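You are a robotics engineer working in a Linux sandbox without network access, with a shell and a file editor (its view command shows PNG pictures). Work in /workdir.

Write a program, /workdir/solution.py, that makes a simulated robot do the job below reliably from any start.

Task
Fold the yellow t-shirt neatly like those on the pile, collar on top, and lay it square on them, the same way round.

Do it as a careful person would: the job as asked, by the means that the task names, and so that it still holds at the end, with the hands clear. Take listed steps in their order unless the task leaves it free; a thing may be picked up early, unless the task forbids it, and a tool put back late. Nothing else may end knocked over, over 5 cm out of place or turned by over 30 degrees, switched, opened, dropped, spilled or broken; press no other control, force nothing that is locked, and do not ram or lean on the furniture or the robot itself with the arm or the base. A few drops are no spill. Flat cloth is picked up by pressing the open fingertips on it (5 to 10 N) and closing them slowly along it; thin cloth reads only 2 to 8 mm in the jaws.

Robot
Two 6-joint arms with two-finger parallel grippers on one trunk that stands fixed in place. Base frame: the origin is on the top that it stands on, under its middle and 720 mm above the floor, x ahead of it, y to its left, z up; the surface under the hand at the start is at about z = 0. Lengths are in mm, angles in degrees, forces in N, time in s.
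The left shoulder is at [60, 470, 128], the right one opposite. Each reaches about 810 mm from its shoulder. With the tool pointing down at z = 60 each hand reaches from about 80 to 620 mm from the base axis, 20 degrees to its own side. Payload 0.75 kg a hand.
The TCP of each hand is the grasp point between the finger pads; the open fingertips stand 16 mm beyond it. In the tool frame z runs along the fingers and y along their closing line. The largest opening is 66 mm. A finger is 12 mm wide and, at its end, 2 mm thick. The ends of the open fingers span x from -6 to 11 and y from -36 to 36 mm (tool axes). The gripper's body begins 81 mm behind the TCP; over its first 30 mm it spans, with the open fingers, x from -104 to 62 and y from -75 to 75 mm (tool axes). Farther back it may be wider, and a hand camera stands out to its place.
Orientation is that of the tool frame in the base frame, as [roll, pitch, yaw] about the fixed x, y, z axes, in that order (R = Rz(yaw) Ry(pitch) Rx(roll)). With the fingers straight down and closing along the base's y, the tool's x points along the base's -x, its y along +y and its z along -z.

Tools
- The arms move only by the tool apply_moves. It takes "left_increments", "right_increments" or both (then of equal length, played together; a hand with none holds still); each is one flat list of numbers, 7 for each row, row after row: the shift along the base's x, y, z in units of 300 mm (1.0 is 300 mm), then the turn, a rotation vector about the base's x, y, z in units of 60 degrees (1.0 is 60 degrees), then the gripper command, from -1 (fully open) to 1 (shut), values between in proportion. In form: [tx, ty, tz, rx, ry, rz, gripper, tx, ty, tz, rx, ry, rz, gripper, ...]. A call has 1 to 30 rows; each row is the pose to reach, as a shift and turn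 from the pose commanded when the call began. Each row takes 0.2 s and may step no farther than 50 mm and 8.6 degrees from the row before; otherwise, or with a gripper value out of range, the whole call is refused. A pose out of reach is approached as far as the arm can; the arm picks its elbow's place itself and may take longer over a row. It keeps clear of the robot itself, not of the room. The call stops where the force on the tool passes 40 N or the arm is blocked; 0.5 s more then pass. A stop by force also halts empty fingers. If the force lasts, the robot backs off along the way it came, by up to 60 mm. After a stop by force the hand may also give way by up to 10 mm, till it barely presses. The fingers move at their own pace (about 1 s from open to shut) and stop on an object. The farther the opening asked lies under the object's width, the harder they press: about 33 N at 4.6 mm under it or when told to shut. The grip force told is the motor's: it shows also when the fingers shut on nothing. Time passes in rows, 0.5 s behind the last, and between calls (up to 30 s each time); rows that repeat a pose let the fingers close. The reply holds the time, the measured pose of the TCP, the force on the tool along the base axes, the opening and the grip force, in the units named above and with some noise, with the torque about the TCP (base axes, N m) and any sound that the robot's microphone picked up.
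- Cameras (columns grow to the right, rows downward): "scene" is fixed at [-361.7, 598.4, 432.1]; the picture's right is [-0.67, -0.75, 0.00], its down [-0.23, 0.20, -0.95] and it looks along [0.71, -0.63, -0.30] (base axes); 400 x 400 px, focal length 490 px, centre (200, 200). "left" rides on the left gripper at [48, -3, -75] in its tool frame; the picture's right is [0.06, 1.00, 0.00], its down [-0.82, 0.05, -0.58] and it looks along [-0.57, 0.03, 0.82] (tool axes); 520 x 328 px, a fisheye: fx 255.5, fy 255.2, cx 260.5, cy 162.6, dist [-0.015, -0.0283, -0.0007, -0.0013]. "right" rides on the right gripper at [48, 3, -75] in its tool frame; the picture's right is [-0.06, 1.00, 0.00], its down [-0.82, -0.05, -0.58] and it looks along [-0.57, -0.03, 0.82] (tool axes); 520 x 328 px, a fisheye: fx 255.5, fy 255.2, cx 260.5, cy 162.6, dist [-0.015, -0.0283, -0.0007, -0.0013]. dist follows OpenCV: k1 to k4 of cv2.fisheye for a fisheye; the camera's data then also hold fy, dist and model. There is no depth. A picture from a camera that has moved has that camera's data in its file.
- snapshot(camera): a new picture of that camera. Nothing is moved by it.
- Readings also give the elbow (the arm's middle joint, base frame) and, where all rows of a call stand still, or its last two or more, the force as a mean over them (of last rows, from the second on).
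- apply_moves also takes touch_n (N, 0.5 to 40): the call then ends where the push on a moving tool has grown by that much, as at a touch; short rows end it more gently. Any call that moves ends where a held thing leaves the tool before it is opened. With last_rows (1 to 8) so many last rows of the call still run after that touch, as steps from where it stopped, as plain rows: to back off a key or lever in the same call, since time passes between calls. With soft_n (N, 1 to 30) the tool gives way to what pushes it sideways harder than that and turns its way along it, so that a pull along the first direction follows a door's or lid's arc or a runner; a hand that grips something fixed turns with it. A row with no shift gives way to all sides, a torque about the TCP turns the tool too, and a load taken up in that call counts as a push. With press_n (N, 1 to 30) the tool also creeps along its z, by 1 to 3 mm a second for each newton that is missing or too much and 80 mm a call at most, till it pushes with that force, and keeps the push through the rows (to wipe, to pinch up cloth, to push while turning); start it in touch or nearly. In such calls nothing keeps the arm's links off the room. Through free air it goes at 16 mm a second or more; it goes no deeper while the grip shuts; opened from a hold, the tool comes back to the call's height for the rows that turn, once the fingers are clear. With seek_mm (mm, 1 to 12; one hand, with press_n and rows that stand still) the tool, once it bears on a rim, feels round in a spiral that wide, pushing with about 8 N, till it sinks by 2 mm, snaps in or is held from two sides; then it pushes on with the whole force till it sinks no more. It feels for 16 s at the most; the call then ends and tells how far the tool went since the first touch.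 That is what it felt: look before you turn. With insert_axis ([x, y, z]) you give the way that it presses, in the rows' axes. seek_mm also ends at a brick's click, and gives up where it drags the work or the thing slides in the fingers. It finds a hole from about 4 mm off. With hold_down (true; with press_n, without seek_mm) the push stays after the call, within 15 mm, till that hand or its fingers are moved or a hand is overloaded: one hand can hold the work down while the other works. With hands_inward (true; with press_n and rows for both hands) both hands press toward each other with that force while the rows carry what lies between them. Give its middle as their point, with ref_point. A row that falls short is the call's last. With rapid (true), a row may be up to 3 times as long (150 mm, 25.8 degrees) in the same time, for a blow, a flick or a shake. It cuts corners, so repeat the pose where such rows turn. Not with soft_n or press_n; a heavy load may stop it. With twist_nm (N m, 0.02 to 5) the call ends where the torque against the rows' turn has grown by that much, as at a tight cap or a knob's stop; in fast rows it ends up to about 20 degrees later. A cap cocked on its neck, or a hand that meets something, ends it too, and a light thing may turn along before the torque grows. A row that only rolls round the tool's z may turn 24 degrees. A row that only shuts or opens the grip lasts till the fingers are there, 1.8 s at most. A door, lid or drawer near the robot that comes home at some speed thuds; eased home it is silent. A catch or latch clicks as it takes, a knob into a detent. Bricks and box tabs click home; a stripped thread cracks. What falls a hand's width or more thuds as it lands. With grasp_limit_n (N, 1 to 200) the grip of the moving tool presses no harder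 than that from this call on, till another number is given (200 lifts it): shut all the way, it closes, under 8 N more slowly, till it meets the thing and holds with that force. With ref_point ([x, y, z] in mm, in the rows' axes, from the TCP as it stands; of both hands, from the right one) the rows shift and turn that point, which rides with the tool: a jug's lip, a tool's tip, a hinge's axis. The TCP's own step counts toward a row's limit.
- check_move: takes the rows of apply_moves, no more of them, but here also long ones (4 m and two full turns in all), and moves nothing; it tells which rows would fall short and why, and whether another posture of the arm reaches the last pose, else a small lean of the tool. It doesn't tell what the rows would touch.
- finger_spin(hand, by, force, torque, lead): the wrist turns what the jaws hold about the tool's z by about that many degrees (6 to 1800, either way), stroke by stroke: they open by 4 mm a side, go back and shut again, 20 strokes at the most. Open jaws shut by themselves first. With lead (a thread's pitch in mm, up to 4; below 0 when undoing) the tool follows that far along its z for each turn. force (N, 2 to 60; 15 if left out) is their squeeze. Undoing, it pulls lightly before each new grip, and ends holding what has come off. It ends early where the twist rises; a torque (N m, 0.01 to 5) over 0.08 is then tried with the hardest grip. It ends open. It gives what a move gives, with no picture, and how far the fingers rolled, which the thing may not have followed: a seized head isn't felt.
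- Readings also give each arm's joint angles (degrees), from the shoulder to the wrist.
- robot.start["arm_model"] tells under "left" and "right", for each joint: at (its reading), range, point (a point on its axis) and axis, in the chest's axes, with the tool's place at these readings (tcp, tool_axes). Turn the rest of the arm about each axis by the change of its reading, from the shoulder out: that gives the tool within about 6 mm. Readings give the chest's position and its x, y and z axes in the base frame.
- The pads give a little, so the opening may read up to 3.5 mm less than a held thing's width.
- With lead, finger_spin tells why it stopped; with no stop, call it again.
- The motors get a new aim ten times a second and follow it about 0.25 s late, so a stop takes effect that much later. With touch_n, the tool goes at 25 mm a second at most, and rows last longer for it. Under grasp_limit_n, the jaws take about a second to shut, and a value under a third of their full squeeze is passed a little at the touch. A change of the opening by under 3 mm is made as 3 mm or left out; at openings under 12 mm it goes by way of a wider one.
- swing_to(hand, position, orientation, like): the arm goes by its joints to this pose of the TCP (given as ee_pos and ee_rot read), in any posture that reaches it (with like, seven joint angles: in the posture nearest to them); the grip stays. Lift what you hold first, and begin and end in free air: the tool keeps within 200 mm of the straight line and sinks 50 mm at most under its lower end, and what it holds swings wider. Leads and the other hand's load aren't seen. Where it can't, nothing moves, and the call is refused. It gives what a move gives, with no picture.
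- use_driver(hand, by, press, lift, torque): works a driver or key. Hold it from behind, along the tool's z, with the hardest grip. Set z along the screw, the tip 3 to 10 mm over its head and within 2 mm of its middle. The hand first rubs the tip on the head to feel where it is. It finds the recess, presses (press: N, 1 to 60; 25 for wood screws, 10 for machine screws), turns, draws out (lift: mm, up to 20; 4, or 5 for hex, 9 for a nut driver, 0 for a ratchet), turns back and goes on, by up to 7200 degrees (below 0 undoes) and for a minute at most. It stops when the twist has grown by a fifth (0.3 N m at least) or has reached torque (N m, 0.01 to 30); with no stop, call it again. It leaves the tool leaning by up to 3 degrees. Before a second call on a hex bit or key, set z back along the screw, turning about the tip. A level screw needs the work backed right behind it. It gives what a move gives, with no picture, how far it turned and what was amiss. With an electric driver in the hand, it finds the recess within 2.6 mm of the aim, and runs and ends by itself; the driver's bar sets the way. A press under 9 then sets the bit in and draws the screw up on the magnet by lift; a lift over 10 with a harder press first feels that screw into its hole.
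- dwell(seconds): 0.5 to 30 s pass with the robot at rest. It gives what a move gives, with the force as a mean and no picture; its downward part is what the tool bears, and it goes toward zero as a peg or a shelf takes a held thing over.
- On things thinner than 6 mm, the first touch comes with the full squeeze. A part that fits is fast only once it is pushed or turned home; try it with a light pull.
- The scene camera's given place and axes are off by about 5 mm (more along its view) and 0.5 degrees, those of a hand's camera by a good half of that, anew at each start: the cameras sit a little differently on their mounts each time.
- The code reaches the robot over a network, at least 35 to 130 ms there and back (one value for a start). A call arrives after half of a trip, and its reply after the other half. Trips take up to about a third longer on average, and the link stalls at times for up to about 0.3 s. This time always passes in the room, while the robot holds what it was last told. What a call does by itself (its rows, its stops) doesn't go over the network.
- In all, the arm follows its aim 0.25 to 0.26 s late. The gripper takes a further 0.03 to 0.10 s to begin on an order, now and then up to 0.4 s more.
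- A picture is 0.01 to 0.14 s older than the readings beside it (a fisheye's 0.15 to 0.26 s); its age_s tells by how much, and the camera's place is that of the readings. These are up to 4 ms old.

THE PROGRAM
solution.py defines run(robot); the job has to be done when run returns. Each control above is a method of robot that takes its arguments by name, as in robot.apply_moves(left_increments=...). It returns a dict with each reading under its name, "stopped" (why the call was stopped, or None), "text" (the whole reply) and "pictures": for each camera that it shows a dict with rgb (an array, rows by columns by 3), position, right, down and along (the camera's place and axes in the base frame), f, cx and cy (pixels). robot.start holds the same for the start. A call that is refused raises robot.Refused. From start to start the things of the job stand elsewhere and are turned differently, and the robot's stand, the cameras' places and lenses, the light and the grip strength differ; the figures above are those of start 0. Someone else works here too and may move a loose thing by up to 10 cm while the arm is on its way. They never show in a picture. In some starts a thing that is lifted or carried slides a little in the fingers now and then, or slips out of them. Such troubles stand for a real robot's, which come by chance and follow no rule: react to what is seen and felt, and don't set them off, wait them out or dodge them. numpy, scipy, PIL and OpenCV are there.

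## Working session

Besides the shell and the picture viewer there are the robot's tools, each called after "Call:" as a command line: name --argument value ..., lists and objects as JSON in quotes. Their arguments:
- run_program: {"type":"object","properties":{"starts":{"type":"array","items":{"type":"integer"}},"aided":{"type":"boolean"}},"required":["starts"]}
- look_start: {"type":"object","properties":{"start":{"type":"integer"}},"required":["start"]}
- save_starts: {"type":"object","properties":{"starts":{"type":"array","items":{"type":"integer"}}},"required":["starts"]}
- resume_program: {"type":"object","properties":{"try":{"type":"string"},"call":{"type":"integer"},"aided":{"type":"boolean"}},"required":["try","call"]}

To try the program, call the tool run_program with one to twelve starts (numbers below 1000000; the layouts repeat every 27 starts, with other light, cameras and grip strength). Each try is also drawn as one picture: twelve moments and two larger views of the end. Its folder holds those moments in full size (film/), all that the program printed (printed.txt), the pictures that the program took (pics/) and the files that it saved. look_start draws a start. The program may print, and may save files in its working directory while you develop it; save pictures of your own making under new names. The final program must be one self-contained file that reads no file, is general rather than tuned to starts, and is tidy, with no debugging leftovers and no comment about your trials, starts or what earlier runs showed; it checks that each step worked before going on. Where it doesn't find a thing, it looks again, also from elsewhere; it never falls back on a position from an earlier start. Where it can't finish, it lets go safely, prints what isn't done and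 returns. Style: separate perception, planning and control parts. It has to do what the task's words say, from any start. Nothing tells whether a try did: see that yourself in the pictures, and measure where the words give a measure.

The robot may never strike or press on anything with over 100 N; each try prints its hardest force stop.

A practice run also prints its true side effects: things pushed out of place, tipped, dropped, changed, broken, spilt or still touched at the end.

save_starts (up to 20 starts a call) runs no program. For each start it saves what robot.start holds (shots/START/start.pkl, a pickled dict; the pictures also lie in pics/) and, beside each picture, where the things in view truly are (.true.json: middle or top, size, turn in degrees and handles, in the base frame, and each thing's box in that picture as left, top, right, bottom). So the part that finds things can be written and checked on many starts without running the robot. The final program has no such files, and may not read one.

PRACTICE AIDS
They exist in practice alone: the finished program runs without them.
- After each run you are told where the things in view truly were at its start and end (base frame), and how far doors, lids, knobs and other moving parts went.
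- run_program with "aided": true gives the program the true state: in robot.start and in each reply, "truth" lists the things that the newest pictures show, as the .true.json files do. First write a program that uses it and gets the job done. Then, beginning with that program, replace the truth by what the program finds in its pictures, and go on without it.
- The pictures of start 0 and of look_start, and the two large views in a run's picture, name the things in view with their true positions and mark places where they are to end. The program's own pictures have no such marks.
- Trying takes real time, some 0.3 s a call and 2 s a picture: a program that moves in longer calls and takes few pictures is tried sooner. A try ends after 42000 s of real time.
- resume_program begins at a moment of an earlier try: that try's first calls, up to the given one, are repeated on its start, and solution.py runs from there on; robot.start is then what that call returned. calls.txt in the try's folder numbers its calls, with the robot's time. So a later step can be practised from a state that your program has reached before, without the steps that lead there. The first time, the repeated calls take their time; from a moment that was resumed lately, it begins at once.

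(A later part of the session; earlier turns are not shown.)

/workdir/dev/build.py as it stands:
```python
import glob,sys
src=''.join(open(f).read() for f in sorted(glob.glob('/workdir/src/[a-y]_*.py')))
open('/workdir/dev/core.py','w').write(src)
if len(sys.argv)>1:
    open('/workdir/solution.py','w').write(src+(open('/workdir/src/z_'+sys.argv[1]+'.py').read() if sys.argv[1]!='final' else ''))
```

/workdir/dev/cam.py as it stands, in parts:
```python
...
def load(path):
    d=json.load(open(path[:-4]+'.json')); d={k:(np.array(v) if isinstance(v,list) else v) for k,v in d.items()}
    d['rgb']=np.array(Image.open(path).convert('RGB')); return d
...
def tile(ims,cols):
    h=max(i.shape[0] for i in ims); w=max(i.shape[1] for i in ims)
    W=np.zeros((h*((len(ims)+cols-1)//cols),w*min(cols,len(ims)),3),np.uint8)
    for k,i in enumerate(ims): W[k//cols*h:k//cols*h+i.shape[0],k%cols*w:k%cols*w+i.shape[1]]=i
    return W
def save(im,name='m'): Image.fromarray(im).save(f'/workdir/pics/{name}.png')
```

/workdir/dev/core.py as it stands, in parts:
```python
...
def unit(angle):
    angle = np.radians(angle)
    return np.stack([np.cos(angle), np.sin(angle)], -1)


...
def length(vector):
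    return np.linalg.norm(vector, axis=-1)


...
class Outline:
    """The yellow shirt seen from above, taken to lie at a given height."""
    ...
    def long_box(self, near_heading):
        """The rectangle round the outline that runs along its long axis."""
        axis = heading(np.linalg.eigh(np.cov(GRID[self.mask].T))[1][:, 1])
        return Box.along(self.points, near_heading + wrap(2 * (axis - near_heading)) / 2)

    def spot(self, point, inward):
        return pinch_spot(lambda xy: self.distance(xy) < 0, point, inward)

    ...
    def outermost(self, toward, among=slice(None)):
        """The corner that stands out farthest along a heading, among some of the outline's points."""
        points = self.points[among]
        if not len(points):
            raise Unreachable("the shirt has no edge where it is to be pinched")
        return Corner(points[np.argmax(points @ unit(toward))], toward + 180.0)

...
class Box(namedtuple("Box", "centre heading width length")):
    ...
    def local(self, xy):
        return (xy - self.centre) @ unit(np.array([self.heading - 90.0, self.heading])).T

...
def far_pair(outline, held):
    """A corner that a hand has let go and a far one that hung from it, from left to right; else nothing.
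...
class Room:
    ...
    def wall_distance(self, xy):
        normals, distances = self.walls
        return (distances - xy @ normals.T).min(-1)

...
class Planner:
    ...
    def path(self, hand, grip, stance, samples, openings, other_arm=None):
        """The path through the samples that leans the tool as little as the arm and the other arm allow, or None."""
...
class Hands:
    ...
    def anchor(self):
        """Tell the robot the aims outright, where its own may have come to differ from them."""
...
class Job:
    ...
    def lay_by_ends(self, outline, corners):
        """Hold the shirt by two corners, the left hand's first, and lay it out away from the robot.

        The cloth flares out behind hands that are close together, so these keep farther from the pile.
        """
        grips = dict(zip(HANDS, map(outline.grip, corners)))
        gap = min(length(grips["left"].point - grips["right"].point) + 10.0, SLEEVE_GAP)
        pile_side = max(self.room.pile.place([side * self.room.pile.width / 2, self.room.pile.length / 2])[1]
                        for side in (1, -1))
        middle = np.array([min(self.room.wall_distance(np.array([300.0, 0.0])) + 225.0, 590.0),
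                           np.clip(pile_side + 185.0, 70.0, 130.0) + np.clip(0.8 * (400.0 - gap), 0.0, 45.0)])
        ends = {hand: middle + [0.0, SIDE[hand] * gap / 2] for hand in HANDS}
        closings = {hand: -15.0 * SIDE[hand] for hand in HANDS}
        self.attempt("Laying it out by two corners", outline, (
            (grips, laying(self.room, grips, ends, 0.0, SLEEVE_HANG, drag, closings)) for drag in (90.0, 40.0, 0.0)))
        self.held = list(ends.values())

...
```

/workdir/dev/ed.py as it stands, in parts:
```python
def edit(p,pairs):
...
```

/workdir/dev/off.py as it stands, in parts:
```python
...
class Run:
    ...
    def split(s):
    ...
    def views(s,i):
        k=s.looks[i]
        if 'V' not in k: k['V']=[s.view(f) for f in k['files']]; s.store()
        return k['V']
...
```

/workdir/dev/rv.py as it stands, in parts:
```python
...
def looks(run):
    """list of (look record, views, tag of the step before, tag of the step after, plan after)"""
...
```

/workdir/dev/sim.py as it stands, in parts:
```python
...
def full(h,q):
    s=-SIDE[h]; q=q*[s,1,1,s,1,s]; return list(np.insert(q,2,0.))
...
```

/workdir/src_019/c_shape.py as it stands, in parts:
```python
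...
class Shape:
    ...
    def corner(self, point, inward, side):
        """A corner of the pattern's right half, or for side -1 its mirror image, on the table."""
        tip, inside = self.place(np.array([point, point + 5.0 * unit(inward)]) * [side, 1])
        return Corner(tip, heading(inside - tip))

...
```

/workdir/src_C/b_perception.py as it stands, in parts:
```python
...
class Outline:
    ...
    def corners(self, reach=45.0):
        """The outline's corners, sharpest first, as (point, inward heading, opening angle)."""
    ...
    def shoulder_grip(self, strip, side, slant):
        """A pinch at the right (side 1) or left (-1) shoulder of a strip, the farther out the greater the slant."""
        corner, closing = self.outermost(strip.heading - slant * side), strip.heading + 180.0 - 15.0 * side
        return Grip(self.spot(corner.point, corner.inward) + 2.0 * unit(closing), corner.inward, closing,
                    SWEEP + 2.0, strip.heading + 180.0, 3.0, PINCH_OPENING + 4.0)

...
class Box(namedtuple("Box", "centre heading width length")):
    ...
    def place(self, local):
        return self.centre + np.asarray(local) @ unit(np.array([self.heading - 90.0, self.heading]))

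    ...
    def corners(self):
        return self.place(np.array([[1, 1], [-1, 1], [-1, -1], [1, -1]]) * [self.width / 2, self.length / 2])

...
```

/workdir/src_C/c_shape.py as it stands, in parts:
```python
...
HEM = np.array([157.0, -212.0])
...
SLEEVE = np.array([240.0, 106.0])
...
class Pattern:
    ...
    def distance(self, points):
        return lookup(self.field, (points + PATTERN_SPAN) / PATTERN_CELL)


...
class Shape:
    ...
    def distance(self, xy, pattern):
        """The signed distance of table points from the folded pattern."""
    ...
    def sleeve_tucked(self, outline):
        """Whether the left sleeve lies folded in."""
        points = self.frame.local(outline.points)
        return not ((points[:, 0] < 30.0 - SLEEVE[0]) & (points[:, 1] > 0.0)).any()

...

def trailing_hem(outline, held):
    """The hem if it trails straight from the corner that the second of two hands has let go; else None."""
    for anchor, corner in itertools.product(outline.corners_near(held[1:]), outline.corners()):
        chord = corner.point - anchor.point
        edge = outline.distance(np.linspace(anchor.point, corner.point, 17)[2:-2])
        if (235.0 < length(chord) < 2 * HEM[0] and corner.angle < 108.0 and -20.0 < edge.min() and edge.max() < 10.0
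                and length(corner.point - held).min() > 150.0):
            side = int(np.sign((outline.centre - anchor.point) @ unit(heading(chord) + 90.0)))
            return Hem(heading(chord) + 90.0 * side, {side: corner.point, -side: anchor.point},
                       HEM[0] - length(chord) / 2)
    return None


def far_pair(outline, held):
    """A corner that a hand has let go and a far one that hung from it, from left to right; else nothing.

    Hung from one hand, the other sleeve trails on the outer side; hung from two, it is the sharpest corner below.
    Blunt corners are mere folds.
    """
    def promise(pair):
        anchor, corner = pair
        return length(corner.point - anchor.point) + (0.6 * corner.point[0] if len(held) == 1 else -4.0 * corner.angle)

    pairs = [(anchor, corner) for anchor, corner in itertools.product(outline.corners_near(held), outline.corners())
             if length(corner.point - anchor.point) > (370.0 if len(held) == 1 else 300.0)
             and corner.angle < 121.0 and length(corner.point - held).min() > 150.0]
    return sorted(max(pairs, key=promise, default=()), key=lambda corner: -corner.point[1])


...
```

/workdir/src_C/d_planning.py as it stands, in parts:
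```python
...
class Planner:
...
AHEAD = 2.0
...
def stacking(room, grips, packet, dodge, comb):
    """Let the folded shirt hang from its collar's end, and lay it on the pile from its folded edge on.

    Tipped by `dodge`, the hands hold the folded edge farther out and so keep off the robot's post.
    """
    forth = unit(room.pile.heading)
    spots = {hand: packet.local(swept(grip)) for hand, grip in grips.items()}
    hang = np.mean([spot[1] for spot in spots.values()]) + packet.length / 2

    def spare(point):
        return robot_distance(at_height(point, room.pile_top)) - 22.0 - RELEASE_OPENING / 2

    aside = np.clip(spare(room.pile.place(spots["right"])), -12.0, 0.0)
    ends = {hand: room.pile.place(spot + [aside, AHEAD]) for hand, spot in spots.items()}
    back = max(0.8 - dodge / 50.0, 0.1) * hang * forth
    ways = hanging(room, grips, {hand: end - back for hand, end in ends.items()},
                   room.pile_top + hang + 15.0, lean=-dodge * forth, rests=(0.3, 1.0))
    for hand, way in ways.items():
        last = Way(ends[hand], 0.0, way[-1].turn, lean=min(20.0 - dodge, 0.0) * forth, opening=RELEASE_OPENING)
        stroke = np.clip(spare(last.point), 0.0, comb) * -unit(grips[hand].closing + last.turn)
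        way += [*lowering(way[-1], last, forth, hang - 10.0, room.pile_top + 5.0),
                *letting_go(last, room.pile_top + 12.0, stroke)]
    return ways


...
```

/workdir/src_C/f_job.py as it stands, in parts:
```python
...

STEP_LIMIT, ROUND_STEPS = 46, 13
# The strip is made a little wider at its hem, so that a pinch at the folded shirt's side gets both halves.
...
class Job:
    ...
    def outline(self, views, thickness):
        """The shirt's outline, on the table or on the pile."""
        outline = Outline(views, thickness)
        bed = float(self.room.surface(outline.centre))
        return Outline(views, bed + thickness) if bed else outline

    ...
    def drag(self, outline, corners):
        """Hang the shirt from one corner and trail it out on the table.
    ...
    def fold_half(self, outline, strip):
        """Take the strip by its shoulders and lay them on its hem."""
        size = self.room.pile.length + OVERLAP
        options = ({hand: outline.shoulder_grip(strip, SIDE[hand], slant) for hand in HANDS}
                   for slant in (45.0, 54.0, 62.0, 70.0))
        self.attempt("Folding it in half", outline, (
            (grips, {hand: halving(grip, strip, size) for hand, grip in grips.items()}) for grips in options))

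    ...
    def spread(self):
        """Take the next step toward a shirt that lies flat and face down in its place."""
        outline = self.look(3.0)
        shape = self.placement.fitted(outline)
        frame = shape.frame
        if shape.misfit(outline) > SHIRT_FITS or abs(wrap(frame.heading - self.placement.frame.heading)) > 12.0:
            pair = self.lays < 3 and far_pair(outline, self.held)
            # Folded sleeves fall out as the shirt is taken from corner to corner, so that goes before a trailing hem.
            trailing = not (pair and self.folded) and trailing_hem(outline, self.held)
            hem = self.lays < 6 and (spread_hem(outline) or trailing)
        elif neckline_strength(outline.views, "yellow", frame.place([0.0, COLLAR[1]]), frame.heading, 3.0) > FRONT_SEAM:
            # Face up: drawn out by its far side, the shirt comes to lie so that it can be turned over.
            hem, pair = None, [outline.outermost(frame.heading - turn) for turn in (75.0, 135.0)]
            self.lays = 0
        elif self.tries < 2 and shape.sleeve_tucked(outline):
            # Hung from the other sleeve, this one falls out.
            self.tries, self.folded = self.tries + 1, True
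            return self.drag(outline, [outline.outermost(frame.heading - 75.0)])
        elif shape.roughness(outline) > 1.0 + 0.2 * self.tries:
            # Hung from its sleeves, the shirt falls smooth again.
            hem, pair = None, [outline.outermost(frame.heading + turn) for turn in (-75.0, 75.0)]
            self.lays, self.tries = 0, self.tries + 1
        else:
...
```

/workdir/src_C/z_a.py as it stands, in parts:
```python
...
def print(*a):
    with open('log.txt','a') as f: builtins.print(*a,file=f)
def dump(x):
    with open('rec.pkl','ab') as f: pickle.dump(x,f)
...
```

```bash
cd /workdir; for s in 273 274 276 278 280 281 283 284 286 288 290 293; do echo -n "$s: "; wc -l < runs/038_start$s/calls.txt | tr '\n' ' '; tail -1 runs/038_start$s/calls.txt | cut -c1-70 | tr '\n' ' '; stat -c %y runs/038_start$s/calls.txt | cut -c12-19; done; grep -n "def pinch_spot" -B6 -A22 src/b_perception.py; sed -n 323,345p src/b_perception.py; grep -n "SWEEP\b\|PINCH_OPENING" src/*.py | cut -c1-170
```

```text
273: 627 627 1138.0 s apply_moves 00:00:00
274: 208 208 325.4 s apply_moves 00:00:00
276: 431 431 679.9 s apply_moves 00:00:00
278: 1045 1045 1874.2 s apply_moves 00:00:00
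280: 734 734 1267.2 s apply_moves 00:00:00
281: 420 420 732.1 s apply_moves 00:00:00
283: 451 451 804.7 s apply_moves 00:00:00
284: 942 942 1929.2 s apply_moves 00:00:00
286: 198 198 314.8 s apply_moves 00:00:00
288: 891 891 1669.6 s apply_moves 00:00:00
290: 211 211 364.8 s apply_moves 00:00:00
293: 283 283 467.2 s apply_moves 00:00:00
328-# A `steady` hand keeps the tilt with which it has pinched, so as not to twist the cloth.
329-# Where the arm needs it, the fingers may close askew by up to `skew`.
330-Grip = namedtuple("Grip", "point inward closing sweep over thickness opening steady skew",
331-                  defaults=(0.0, 0.0, 0.0, PINCH_OPENING, False, 90.0))
332-
333-
334:def pinch_spot(is_cloth, point, inward, radius=60.0, step=1.25):
335-    """The middle of the fingerful of cloth near `point` that stands out farthest against `inward`."""
336-    steps = np.arange(-radius, radius + step, step)
337-    patch = np.stack(np.meshgrid(steps, steps, indexing="ij"), -1)
338-    cloth = patch[ndimage.binary_opening(is_cloth(point + patch), iterations=2)]
339-    count = int(FINGERFUL / step ** 2)
340-    if len(cloth) < 2 * count:
341-        raise Setback("the shirt is not where it was expected")
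342-    depth = cloth @ unit(inward) + (cloth @ unit(inward + 90.0)) ** 2 / 150.0
343-    return point + cloth[np.argsort(depth)[:count]].mean(0)
344-
345-
346-class Box(namedtuple("Box", "centre heading width length")):
347-    """A rectangle on the table; its length runs along `heading`."""
348-
349-    @classmethod
350-    def around(cls, points, near_heading):
351-        angle = cv2.minAreaRect(points.astype(np.float32))[2]
352-        return cls.along(points, near_heading + (angle - near_heading + 45.0) % 90.0 - 45.0)
353-
354-    @classmethod
355-    def along(cls, points, angle):
356-        axes = unit(np.array([angle - 90.0, angle]))
Corner = namedtuple("Corner", "point inward angle", defaults=(90.0,))

# A pinch at `point`: the fingers close along `closing` while the hand moves that way by `sweep`.
# `over` is the heading along which the cloth is then turned over, if it is.
# The inner finger presses on cloth of some `thickness`; the outer one reaches down beside it.
# A `steady` hand keeps the tilt with which it has pinched, so as not to twist the cloth.
# Where the arm needs it, the fingers may close askew by up to `skew`.
Grip = namedtuple("Grip", "point inward closing sweep over thickness opening steady skew",
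                  defaults=(0.0, 0.0, 0.0, PINCH_OPENING, False, 90.0))


def pinch_spot(is_cloth, point, inward, radius=60.0, step=1.25):
    """The middle of the fingerful of cloth near `point` that stands out farthest against `inward`."""
    steps = np.arange(-radius, radius + step, step)
    patch = np.stack(np.meshgrid(steps, steps, indexing="ij"), -1)
    cloth = patch[ndimage.binary_opening(is_cloth(point + patch), iterations=2)]
    count = int(FINGERFUL / step ** 2)
    if len(cloth) < 2 * count:
        raise Setback("the shirt is not where it was expected")
    depth = cloth @ unit(inward) + (cloth @ unit(inward + 90.0)) ** 2 / 150.0
    return point + cloth[np.argsort(depth)[:count]].mean(0)


src/b_perception.py:8:PINCH_OPENING, SWEEP = 46.0, 20.0
src/b_perception.py:281:        return Grip(self.spot(corner.point, corner.inward), corner.inward, closing, SWEEP, over)
src/b_perception.py:287:                    SWEEP + 2.0, strip.heading + 180.0, 3.0, PINCH_OPENING + 4.0)
src/b_perception.py:292:        return Grip(edge.point + 20.0 * unit(edge.inward), edge.inward, closing, SWEEP - 1.0, packet.heading + 180.0,
src/b_perception.py:331:                  defaults=(0.0, 0.0, 0.0, PINCH_OPENING, False, 90.0))
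src/d_planning.py:22:                 defaults=(0.0, 40.0, False, 0.0, (0.0, 0.0), PINCH_OPENING))
src/e_control.py:198:        self.openings.update({hand: PINCH_OPENING for hand in HANDS if self.openings[hand] == 0.0})
```

```bash
cd /workdir; grep -n "def pinch" -A48 src/d_planning.py | cut -c1-140 | head -130; grep -n "^def swept" -A8 src/*.py; grep -n "^def spaced" -A14 src/*.py; ls /tmp/*.py | tr '\n' ' '
```

```text
51:def pinching_tool(grip, stance):
52-    lean = np.asarray(stance.tilt)[..., None] * unit(stance.yaw) + cant(grip) * unit(stance.closing)
53-    return tool_axes(stance.yaw, lean)
54-
55-
56-def view_pose(hand, tip, lean, spin):
57-    toward = outward(hand, tip)
58-    return np.array(tip, float), tool_axes(toward + SIDE[hand] * spin, lean * unit(toward))
59-
60-
61-class Room:
62-    """What the hands keep clear of: the table, the walls and the pile."""
63-
64-    def __init__(self):
65-        self.walls = unit(np.array([-90.0, 90.0])), np.full(2, LEAST_SIDE_ROOM)
66-        self.pile, self.pile_top = None, 0.0
67-
68-    def wall_distance(self, xy):
69-        normals, distances = self.walls
70-        return (distances - xy @ normals.T).min(-1)
71-
72-    def surface(self, xy, margin=0.0):
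73-        if self.pile is None:
74-            return np.zeros(np.shape(xy)[:-1])
75-        return self.pile_top * (self.pile.distance(xy) < margin)
76-
77-    def clearance(self, links, opening=FULL_OPENING):
78-        """The least free distance round an arm; only the fingers may touch down."""
79-        centres = balls(links, opening)
80-        xy, z = centres[..., :2], centres[..., 2]
81-        free = self.wall_distance(xy) - 10.0 - BALL_RADII
82-        above = z - self.surface(xy, BALL_RADII) - BALL_RADII
83-        elbow = self.wall_distance(links.elbow[..., :2]) - ELBOW_RADIUS
84-        return np.min([free.min(-1), above[..., FINGER_BALLS:].min(-1), elbow], 0)
85-
86-
87-class Planner:
88-    """Chooses how the hands stand to pinch the cloth and how they lean as they carry it."""
89-
90-    LEANS = np.arange(-45.0, 101.0, 5.0)
91-
92-    def __init__(self, arms, room):
93-        self.arms, self.room = arms, room
94-
95-    def links(self, hand, tips, tools):
96-        return self.arms[hand].links(self.arms[hand].joints(tips, tools))
97-
98-    def clearance(self, hand, joints, opening=FULL_OPENING):
99-        """The least free distance round an arm. The robot keeps off its own body by the joints as they are read."""
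--
175:        def pinch_poses(hand, stance):
176-            tips, tools = alone(hand, stance)
177-            return Path(np.array([at_height(grips[hand].point, floors[hand]), tips[0]]), tools[[0, 0]])
178-
179-        def together(choice):
180-            paths = {hand: alone(hand, stance) for hand, stance in choice.items()}
181-            for other, hand in itertools.permutations(grips, 2):
182-                if not self.apart(paths, openings):
183-                    paths[hand] = self.path(hand, grips[hand], choice[hand], samples[hand], openings,
184-                                            self.links(other, *paths[other])) or paths[hand]
185-            return paths if self.apart(paths, openings) else None
186-
187-        stances = [[(hand, stance) for stance in self.stances(hand, grips[hand], floors[hand])[:60]] for hand in grips]
188-        choices = sorted(itertools.product(*stances), key=lambda choice: sum(stance.cost for _, stance in choice))
189-        possible = (dict(choice) for choice in choices if all(alone(*entry) for entry in choice)
190-                    and self.apart({entry[0]: pinch_poses(*entry) for entry in choice}, np.array([FULL_OPENING, 12.0])))
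191-        best, least = None, np.inf
192-        for choice in itertools.islice(possible, 40):
193-            cost = sum(stance.cost for stance in choice.values())
194-            if cost >= least:
195-                break
196-            paths = together(choice)
197-            if paths:
198-                leans = np.degrees(np.arccos([min(-path.tools[rests[-2], 2, 2], 1.0) for path in paths.values()]))
199-                cost += np.sum(np.maximum(leans - 45.0, 0.0))
200-                if cost < least:
201-                    best, least = Carry(grips, paths, paces, rests, lead[-1].opening), cost
202-        if best is None:
203-            raise Unreachable("the hands cannot reach that far")
204-        return best
205-
206-    def apart(self, paths, opening=FULL_OPENING):
207-        links = [self.links(hand, *path) for hand, path in paths.items()]
208-        return len(links) < 2 or gap_between(*links, opening).min() > HAND_GAP
209-
210-    def parked(self, hand):
211-        return self.arms[hand].joints(*view_pose(hand, (340, 380 * SIDE[hand], 280), 15, 90))
212-
213-    def leg(self, starts, ends):
214-        """How crowded a straight joint move of both arms is, and its paths, with the hands' spins timed best."""
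215-        share = np.linspace(0.0, 1.0, 31)[:, None]
216-        timings = [np.hstack([share] * 5 + [spin])
217-                   for spin in (share, np.minimum(2 * share, 1.0), np.maximum(2 * share - 1, 0.0))]
218-        options = [[starts[hand] + timing * (ends[hand] - starts[hand]) for timing in timings] for hand in HANDS]
219-
220-        def crowding(pair):
221-            links = [self.arms[hand].links(joints) for hand, joints in zip(HANDS, pair)]
222-            spare = [gap_between(*links) - HAND_GAP, *map(self.clearance, HANDS, pair)]
223-            return (np.minimum(spare, 0.0) ** 2).sum()
src/d_planning.py:42:def swept(grip):
src/d_planning.py-43-    return grip.point + grip.sweep * unit(grip.closing)
src/d_planning.py-44-
src/d_planning.py-45-
src/d_planning.py-46-def cant(grip):
src/d_planning.py-47-    """How far the hand tips so that its inner finger stands as much higher as the cloth is thick."""
src/d_planning.py-48-    return np.degrees(grip.thickness / grip.opening)
src/d_planning.py-49-
src/d_planning.py-50-
src/d_planning.py:311:def spaced(grips):
src/d_planning.py-312-    """The grips at a folded shirt's sides, with their sweeps cut short so that both hands have room."""
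src/d_planning.py-313-    lack = max(LEAST_SPAN - length(swept(grips["left"]) - swept(grips["right"])), 0.0)
src/d_planning.py-314-    return {hand: grip._replace(sweep=grip.sweep - lack / 2) for hand, grip in grips.items()}
src/d_planning.py-315-
src/d_planning.py-316-
src/d_planning.py-317-def hanging(room, grips, tops, height, closings=None, flipped=0.0, lean=np.zeros(2), rests=(1.0,)):
src/d_planning.py-318-    """Lift the cloth with both hands until it hangs free, and bring them over `tops`.
src/d_planning.py-319-
src/d_planning.py-320-    The hands end up tipped by `lean`, and closing along `closings` if they are given.
src/d_planning.py-321-    They stop to feel for the cloth at the shares of the way that `rests` tells.
src/d_planning.py-322-    """
src/d_planning.py-323-    first, last = span({hand: swept(grip) for hand, grip in grips.items()}), span(tops)
src/d_planning.py-324-    ways = {}
src/d_planning.py-325-    for hand, grip in grips.items():
/tmp/all.py /tmp/b1.py /tmp/b2.py /tmp/b3.py /tmp/b4.py /tmp/c0.py /tmp/c1.py /tmp/c2.py /tmp/c3.py /tmp/c4.py /tmp/c5.py /tmp/cov.py /tmp/cov2.py /tmp/d122.py /tmp/d122b.py /tmp/d122c.py /tmp/d14.py /tmp/e.py /tmp/e1.py /tmp/e2.py /tmp/e29.py /tmp/e3.py /tmp/e30.py /tmp/e31.py /tmp/e32.py /tmp/e33.py /tmp/e4.py /tmp/e5.py /tmp/e6.py /tmp/e7.py /tmp/ed1.py /tmp/ed2.py /tmp/ed3.py /tmp/f.py /tmp/f1.py /tmp/f2.py /tmp/f3.py /tmp/f4.py /tmp/fin.py /tmp/fl.py /tmp/g.py /tmp/g1.py /tmp/g2.py /tmp/g3.py /tmp/g4.py /tmp/gh.py /tmp/gr.py /tmp/h.py /tmp/h1.py /tmp/h2.py /tmp/h3.py /tmp/h5.py /tmp/hg.py /tmp/hm.py /tmp/k0.py /tmp/k1.py /tmp/k2.py /tmp/k3.py /tmp/k4.py /tmp/k5.py /tmp/k6.py /tmp/k7.py /tmp/k8.py /tmp/l1.py /tmp/l14.py /tmp/l14b.py /tmp/l14c.py /tmp/l14d.py /tmp/lag.py /tmp/lag2.py /tmp/lay.py /tmp/lf.py /tmp/m1.py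 /tmp/m2.py /tmp/m3.py /tmp/mkplans.py /tmp/n1.py /tmp/nw.py /tmp/p.py /tmp/p1.py /tmp/pat.py /tmp/pat2.py /tmp/pk.py /tmp/pl.py /tmp/pm.py /tmp/pr.py /tmp/pr2.py /tmp/q1.py /tmp/q2.py /tmp/q3.py /tmp/q4.py /tmp/q5.py /tmp/r1.py /tmp/reg.py /tmp/reg2.py /tmp/s1.py /tmp/s2.py /tmp/seq.py /tmp/sh.py /tmp/sh2.py /tmp/sq.py /tmp/st.py /tmp/st2.py /tmp/t.py /tmp/t1x.py /tmp/t3.py /tmp/t4.py /tmp/t5.py /tmp/t6.py /tmp/t7.py /tmp/t8.py /tmp/t9.py /tmp/u1.py /tmp/v1.py /tmp/w.py /tmp/x1.py /tmp/z1.py /tmp/z2.py /tmp/z3.py 
```

```bash
cd /workdir/dev; cat > /tmp/n1.py <<'E'
import sys; sys.path.insert(0,'/workdir/dev')
from off import *
part=int(sys.argv[1])
if part==0:
  for st in (274,276,280,283,284,288,290):
    R=Run(38,st)
    for i,k in enumerate(R.looks):
        if k['next'].startswith('Folding it in half') and i<16:
            o=Outline(R.views(i),8.0); s=o.long_box(R.placement.frame.heading); out=f'{st}#{i} {s.width:.0f}x{s.length:.0f} '
            for side in (1,-1):
                out+=' |'
                for sl in (45,54,62):
                    c=o.outermost(s.heading-sl*side); p=s.local(o.spot(c.point,c.inward))-[0,s.length/2]
                    out+=f' ({p[0]:.0f},{p[1]:.0f})'
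            print(out,flush=True)
else:
  import matplotlib
E
cat > /tmp/n2.py <<'E'
import sys; sys.path.insert(0,'/workdir/dev')
from off import *
S={278:(8,9,11,12,13,17,21),284:(7,8,13,17),288:(7,8,25),273:(6,10,12,15),276:(7,8,9),280:(8,9,10)}
D={}
for st,I in S.items():
    R=Run(38,st)
    for i in I:
        o=Outline(R.views(i),3.0); o.views=None; D[st,i]=(o,R.looks[i]['next'],R.looks[i-1]['next'],R.room.wall_distance(np.array([300.0,0.0])))
pickle.dump(D,open('/tmp/states.pkl','wb'))
E
(OMP_NUM_THREADS=1 python3 /tmp/n1.py 0 & OMP_NUM_THREADS=1 python3 /tmp/n2.py; wait)
```

```text
274#5 174x430  | (59,-19) (61,-22) (65,-26) | (-59,-14) (-61,-16) (-63,-20)
276#5 183x433  | (58,-16) (62,-22) (64,-24) | (-66,-19) (-68,-22) (-69,-25)
276#13 184x439  | (57,-20) (66,-30) (70,-38) | (-58,-19) (-60,-21) (-63,-26)
280#6 189x435  | (60,-25) (63,-30) (66,-33) | (-61,-17) (-63,-19) (-64,-21)
280#14 185x433  | (59,-23) (63,-28) (65,-31) | (-56,-13) (-57,-14) (-59,-16)
283#5 175x427  | (52,-15) (53,-16) (54,-18) | (-57,-13) (-58,-14) (-61,-19)
284#5 187x435  | (59,-16) (61,-18) (66,-24) | (-62,-25) (-68,-32) (-70,-35)
288#5 175x438  | (63,-27) (67,-31) (69,-34) | (-52,-14) (-61,-24) (-63,-28)
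290#5 174x438  | (65,-21) (67,-24) (69,-27) | (-68,-23) (-70,-26) (-73,-31)
```

```bash
cd /workdir/dev; cat > /tmp/ed4.py <<'E'
import sys; sys.path.insert(0,'/workdir/dev')
from ed import edit
edit('f_job.py',[
("pair = self.lays < 3 and","pair = self.lays < 5 and"),
("hem = self.lays < 6 and","hem = self.lays < 7 and"),
("""            # Face up: drawn out by its far side, the shirt comes to lie so that it can be turned over.
            hem, pair = None, [outline.outermost(frame.heading - turn) for turn in (75.0, 135.0)]
            self.lays = 0
""","""            # Face up: trailed from its near sleeve, the shirt turns over.
            return self.drag(outline, [outline.outermost(frame.heading + 75.0), *outline.corners()])
"""),
])
edit('c_shape.py',[
("points[:, 0] < 30.0 - SLEEVE[0]","points[:, 0] < 60.0 - SLEEVE[0]"),
("""    Blunt corners are mere folds.
    \"\"\"
""","""    Blunt corners are mere folds, and the end of a trailing hem would only twist the shirt.
    \"\"\"
    hem = trailing_hem(outline, held)
    spent = held + list(hem.corners.values()) if hem else held

"""),
("length(corner.point - held).min() > 150.0]\n    return sorted","length(corner.point - spent).min() > 150.0]\n    return sorted"),
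])
edit('d_planning.py',[
("""    forth = unit(room.pile.heading)
    spots =""","""    aim = room.pile._replace(heading=room.pile.heading - LANDING_TURN)
    forth = unit(aim.heading)
    spots ="""),
("""spare(room.pile.place(spots["right"])), -12.0, 0.0)""","""spare(aim.place(spots["right"])), -12.0, LANDING_DRIFT)"""),
("ends = {hand: room.pile.place(spot + [aside, AHEAD])","ends = {hand: aim.place(spot + [aside, AHEAD])"),
])
edit('b_perception.py',[("strip.heading + 180.0 - 15.0 * side\n","strip.heading + 180.0 - 5.0 * side\n")])
edit('f_job.py',[("for slant in (45.0, 54.0, 62.0, 70.0))","for slant in (54.0, 62.0, 70.0))")])
E
python3 /tmp/ed4.py; sed -n 1,24p ../src/d_planning.py; sed -n 317,345p ../src/d_planning.py; cat /tmp/fin.py | head -40
```

```text
# ---------------------------------------------------------------------------
# Planning: free space and the hands' paths
# ---------------------------------------------------------------------------

# Balls that cover a hand: place from the fingertips in tool axes, and radius.
HAND_BALLS = np.array([
    [0, -36, -4, 8], [0, 36, -4, 8], [0, -42, -55, 18], [0, 42, -55, 18],
    [0, -52, -112, 26], [0, 0, -112, 28], [0, 52, -112, 26], [45, 0, -100, 22],
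    [-76, 0, -130, 32], [-35, 0, -140, 32], [0, 0, -165, 36], [0, 0, -215, 36]], float)
BALL_RADII = np.r_[HAND_BALLS[:, 3], [30.0] * 4]
FINGER_BALLS = 4
ROBOT_MARGINS = np.r_[[10.0] * 2, [15.0] * 10, [26.0] * 4]
BALL_TRAVEL = np.outer(np.sign(HAND_BALLS[:, 1]) * (np.arange(len(HAND_BALLS)) < FINGER_BALLS), [0.0, 0.5, 0.0])
ELBOW_RADIUS, HAND_GAP = 55.0, 30.0
HOVER, PILE_MARGIN = 45.0, 30.0

# A waypoint: the turn counts from the pinch, the pace is in mm a row, and a rest ends a leg.
# `flipped` tells how far the pinched cloth is turned over; `lean` tips the tool.
# The fingers let go with the last waypoint's `opening`.
Way = namedtuple("Way", "point height turn pace rest flipped lean opening",
                 defaults=(0.0, 40.0, False, 0.0, (0.0, 0.0), PINCH_OPENING))
Stance = namedtuple("Stance", "cost closing yaw tilt")
Path = namedtuple("Path", "tips tools")
def hanging(room, grips, tops, height, closings=None, flipped=0.0, lean=np.zeros(2), rests=(1.0,)):
    """Lift the cloth with both hands until it hangs free, and bring them over `tops`.

    The hands end up tipped by `lean`, and closing along `closings` if they are given.
    They stop to feel for the cloth at the shares of the way that `rests` tells.
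    """
    first, last = span({hand: swept(grip) for hand, grip in grips.items()}), span(tops)
    ways = {}
    for hand, grip in grips.items():
        turn = last[1] - first[1]
        if closings:
            turn += wrap(2 * (closings[hand] - grip.closing - turn)) / 2
        ways[hand] = [Way(swept(grip), float(room.surface(grip.point, PILE_MARGIN)) + 40.0, pace=30.0,
                          flipped=0.2 * flipped)]
        for share, lift, pace in [(0.1, 0.55, 45.0), (0.3, 0.95, 45.0), (0.57, 1.0, 45.0), (0.85, 1.0, 45.0),
                                  (1.0, 1.0, 20.0)]:
            middle, across, gap = (a + share * (b - a) for a, b in zip(first, last))
            ways[hand].append(Way(middle + SIDE[hand] * gap / 2 * unit(across), lift * height, share * turn,
                                  pace, share in rests, 0.5 * flipped, share * lean))
    return ways


def laying(room, grips, ends, toward, hang, drag, closings=None, flipped=0.0):
    """Let the shirt hang from both hands, and draw it out on the table along `toward` to end at `ends`."""
    forth = unit(toward)
    ways = hanging(room, grips, {hand: end - (hang + drag - 20.0) * forth for hand, end in ends.items()},
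                   hang + 25.0, closings, flipped)
    for hand, way in ways.items():
        low = Way(ends[hand] - (drag + 25.0) * forth, 40.0, way[-1].turn, flipped=flipped)
import sys; sys.path.insert(0,'/workdir/dev')
from off import *
n=int(sys.argv[1]); ims=[]
for st in map(int,sys.argv[2:]):
    R=Run(n,st); V=R.views(len(R.looks)-1); p=follow_pile(V,R.room.pile,R.room.pile_top) or R.room.pile
    O=Outline(V,R.room.pile_top+14); K=Packet(O,p.heading,p)
    im,px=upright(V,p,R.room.pile_top+16.,res=.75); cv2.rectangle(im,px([-94,-114]),px([94,114]),(255,255,255))
    g=K.gaps()
    print(st,f'{K.box.width:.0f}x{K.box.length:.0f} off {K.offset():.0f} turn {wrap(K.box.heading-p.heading):.1f} fill {O.area/K.box.width/K.box.length:.2f} gaps {g.max():.0f}/{np.median(g,0).max():.0f}',K.fold_flaw(1),K.place_flaw(1),len(V))
    cv2.putText(im,f"{st}",(2,14),0,.5,(255,255,255)); ims.append(im)
save(tile(ims,3),'a')
```

```bash
cd /workdir/dev; grep -n "AHEAD" -B3 ../src/d_planning.py | head -12; python3 - <<'E'
import re
p='/workdir/src/d_planning.py'; s=open(p).read()
L=s.split('\n'); i=next(k for k,l in enumerate(L) if 'AHEAD' in l and '=' in l and not l.startswith(' '))
L[i+1:i+1]=["# The folded shirt lands turned counterclockwise and to the left of where it is aimed.","LANDING_TURN, LANDING_DRIFT = 3.5, 5.0"]
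open(p,'w').write('\n'.join(L))
E
python3 build.py; cat > /tmp/n3.py <<'E'
import sys; sys.path.insert(0,'/workdir/dev')
import pickle, core, solution_C as old, numpy as np, cv2
from core import *
from cam import tile,save
D=pickle.load(open('/tmp/states.pkl','rb')); ims=[]
for (st,i),(o,nx,pv,wd) in D.items():
    if not pv.startswith('Laying it out by two'): continue
    C=o.corners(); mx=min(wd+225,590)
    held=[min(C,key=lambda c:length(c.point-[mx,y])).point for y in (320,-60)]
    im=np.full((260,300,3),40,np.uint8); px=lambda p:(int(150-(p[1]-120)/2.6),int(250-(p[0]-20)/2.6))
    cv2.fillPoly(im,[np.array([px(p) for p in o.points])],(220,200,60))
    for h in held: cv2.circle(im,px(h),6,(255,255,255),1)
    a=old.far_pair(o,held); b=far_pair(o,held); h=trailing_hem(o,held)
    if a: cv2.line(im,px(a[0].point),px(a[1].point),(255,0,0),3)
    if b: cv2.line(im,px(b[0].point),px(b[1].point),(0,0,255),1)
    if h: cv2.line(im,px(h.corners[1]),px(h.corners[-1]),(0,255,0),2)
    for c in C: cv2.putText(im,f'{c.angle:.0f}',px(c.point),0,.35,(255,255,255))
    cv2.putText(im,f'{st}#{i} {nx[:20]}',(2,12),0,.4,(255,255,255)); ims.append(im)
save(tile(ims,5),'a'); print(len(ims))
E
python3 /tmp/n3.py
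```

```text
249-SAG, DRAWN = 100.0, 105.0
250-LET_GO, RETREAT = 5.0, 60.0
251-FOLD_ROUND = 10.0
252:AHEAD = 2.0
--
371-        return robot_distance(at_height(point, room.pile_top)) - 22.0 - RELEASE_OPENING / 2
372-
373-    aside = np.clip(spare(aim.place(spots["right"])), -12.0, LANDING_DRIFT)
374:    ends = {hand: aim.place(spot + [aside, AHEAD]) for hand, spot in spots.items()}
18
```

View /workdir/pics/a.png

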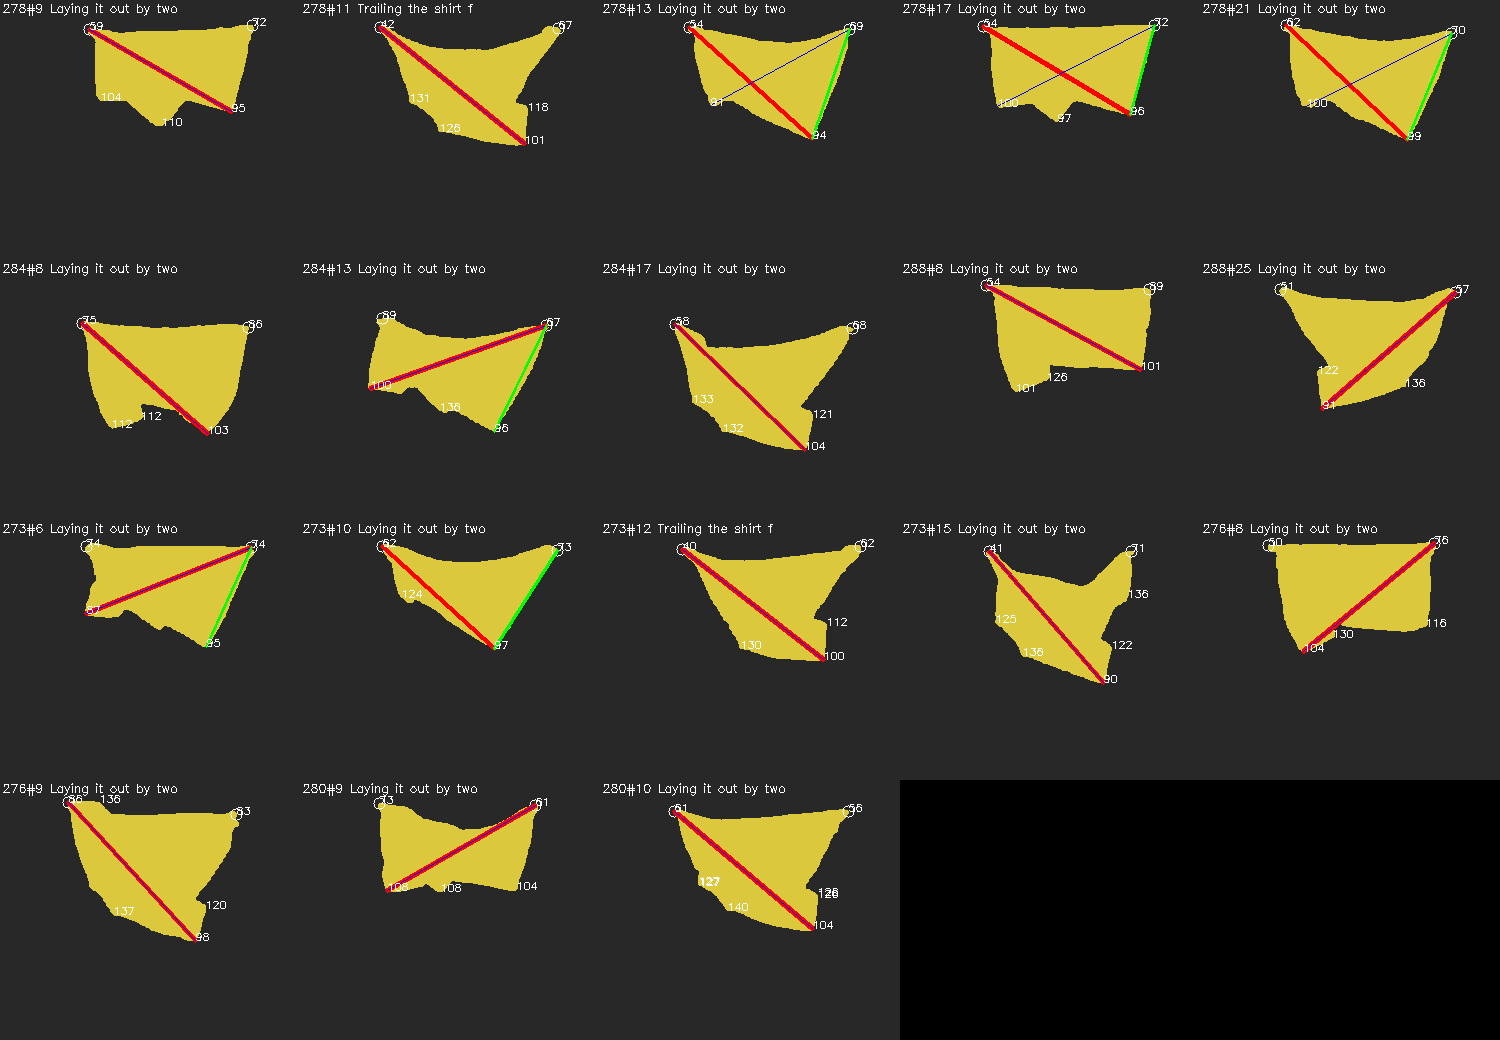

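```bash
cd /workdir/dev; cat > /tmp/ed5.py <<'E'
import sys; sys.path.insert(0,'/workdir/dev')
from ed import edit
edit('c_shape.py',[
("""    hem = trailing_hem(outline, held)
    spent = held + list(hem.corners.values()) if hem else held

""",""),
("length(corner.point - spent).min() > 150.0]\n","length(corner.point - held).min() > 150.0\n             and not any(plain_edge(outline, point, corner.point, 40.0) for point in held[1:])]\n"),
("""        edge = outline.distance(np.linspace(anchor.point, corner.point, 17)[2:-2])
        if (235.0 < length(chord) < 2 * HEM[0] and corner.angle < 108.0 and -20.0 < edge.min() and edge.max() < 10.0
                and length(corner.point - held).min() > 150.0):
""","""        if (235.0 < length(chord) < 2 * HEM[0] and corner.angle < 108.0 and length(corner.point - held).min() > 150.0
                and plain_edge(outline, anchor.point, corner.point, 20.0)):
"""),
("def trailing_hem(outline, held):",'''def plain_edge(outline, start, end, bulge):
    """Whether the outline runs between two of its points without a notch, and bulges no more than that."""
    edge = outline.distance(np.linspace(start, end, 17)[2:-2])
    return -bulge < edge.min() and edge.max() < 10.0


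def trailing_hem(outline, held):'''),
])
edit('f_job.py',[("STEP_LIMIT, ROUND_STEPS = 46, 13","STEP_LIMIT, ROUND_STEPS = 32, 12")])
E
python3 /tmp/ed5.py; python3 build.py; python3 /tmp/n3.py; export OMP_NUM_THREADS=1; (python3 dry.py 3 6 > /tmp/dA.txt 2>&1 & python3 dry.py 122 11 > /tmp/dB.txt 2>&1; wait); cut -c1-200 /tmp/dA.txt /tmp/dB.txt | tail -50
```

```text
18
loft 26.0
Drawing it nearer
122 lay_on_pile cpu 18.3 sim 16.7 awake 5.6  l [305.  60.] skew 0 lean 6/6/6 top 68
   slid [  0. 120.]
  pile [-0.1  0.  -0.1]
 packet [303.8  91.3 270. ] 183x218 f1.02 g-1/-1 s11.3 None
loft 26.0
Laying it on the pile
   !! t=316.4 clearance -1 margin 22
122 lay_on_pile cpu 12.0 sim 27.2 awake 10.2  l [375.  52.] skew -1 lean 11/22/11 top 197 r [232.  59.] skew -12 lean 29/44/33 top 197
  pile unseen
ON PILE [0.  0.8 0.4] 182x220 f0.99 g1/1 s12.1 None
PLACE OK
It measures 182 by 220 mm, and its edges lie within 3 mm of the pile's
DONE None
122 total sim 355 awake 84
pile [ 122.1 -223.    20.8  181.2  216.9] 38.0 placement (array([352.,  68.]), np.float64(110.0))
  pile [-0.1  0.1  0.4]
Trailing the shirt from a corner
11 drag cpu 14.0 sim 18.1 awake 13.2  l [ 72. 191.] skew 0 lean 0/65/0 top 520
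  pile [-0. -0. -0.]
Laying it out by two corners
11 lay_by_ends cpu 4.1 sim 16.8 awake 11.6  l [494. 396.] skew -0 lean 0/10/10 top 340 r [433.  51.] skew -30 lean 35/35/15 top 340
  pile [0. 0. 0.]
Laying it out by its hem
11 lay_by_hem cpu 1.9 sim 22.8 awake 15.0  l [229. 265.] skew 0 lean 0/40/35 top 425 r [241. -27.] skew -0 lean 0/95/0 top 425
  pile [0. 0. 0.]
 fold [ 1.5 96.6] [1, 1] shape [347.5  65.6] 109.1 [] 0.7
Folding in a side
11 fold_side cpu 1.6 sim 13.8 awake 8.2  l [530. 235.] skew 0 lean 0/0/0 top 90 r [552. -78.] skew 0 lean 21/21/11 top 67
  pile [0. 0. 0.]
 fold [178.5  89. ] [1, 1] shape [348.5  65.9] 108.9 [-2.  84.2] 0.6
Folding in a side
11 fold_side cpu 1.7 sim 13.6 awake 8.0  l [100.  86.] skew 0 lean 0/0/0 top 90 r [ 275. -173.] skew 0 lean 0/0/0 top 67
  pile [0. 0. 0.]
 strip [348.7  63.6 109.  184.2 421.8]
Folding it in half
11 fold_half cpu 1.9 sim 20.0 awake 11.2  l [365. 265.] skew 0 lean 3/28/15 top 205 r [211. 213.] skew 19 lean 42/48/23 top 205
   !! t=237.1 clearance -1 margin 16
  pile [0.  0.1 0. ]
 packet [355.6  43.4 289. ] 183x217 f0.96 g3/5 s10.9 None
loft 26.0
Laying it on the pile
11 lay_on_pile cpu 6.9 sim 19.0 awake 10.6  l [434.  33.] skew -1 lean 11/38/29 top 195 r [301. -15.] skew 3 lean 43/45/29 top 195
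  pile unseen
ON PILE [ 0.4 -1.1 -0.2] 184x219 f1.00 g0/1 s13.1 None
PLACE OK
It measures 184 by 219 mm, and its edges lie within 4 mm of the pile's
DONE None
11 total sim 292 awake 78
```

View /workdir/pics/a.png

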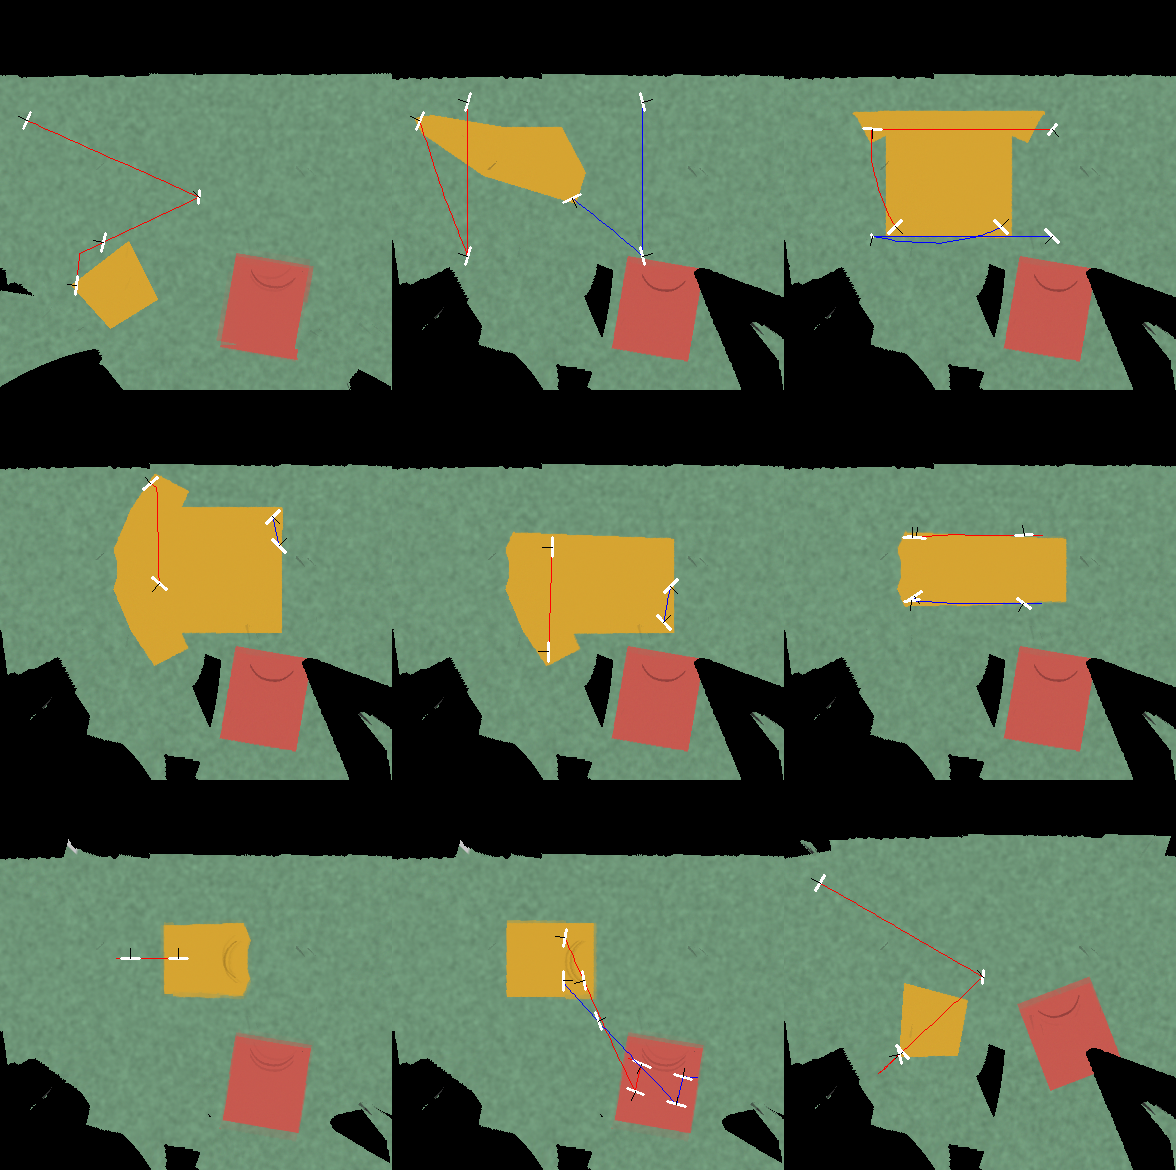

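```bash
cd /workdir/dev; grep -h "fold_half\|!!\|DONE\|Setback" /tmp/dA.txt /tmp/dB.txt | cut -c1-170; grep -n "margin" dry.py | cut -c1-260; python3 /tmp/n3.py
```

```text
   !! t=227.9 clearance 18 margin -3
3 fold_half cpu 1.7 sim 19.8 awake 11.2  l [355. 272.] skew 0 lean 3/23/13 top 205 r [203. 212.] skew 19 lean 42/46/23 top 205
DONE None
6 fold_half cpu 1.8 sim 20.0 awake 11.4  l [337. 293.] skew 0 lean 3/18/10 top 205 r [194. 216.] skew 19 lean 42/47/25 top 205
DONE None
122 fold_half cpu 1.9 sim 23.4 awake 11.4  l [386. 179.] skew 0 lean 8/38/28 top 205 r [224. 180.] skew 29 lean 35/40/30 top 205
   !! t=316.4 clearance -1 margin 22
DONE None
11 fold_half cpu 1.9 sim 20.0 awake 11.2  l [365. 265.] skew 0 lean 3/28/15 top 205 r [211. 213.] skew 19 lean 42/48/23 top 205
   !! t=237.1 clearance -1 margin 16
DONE None
18
```

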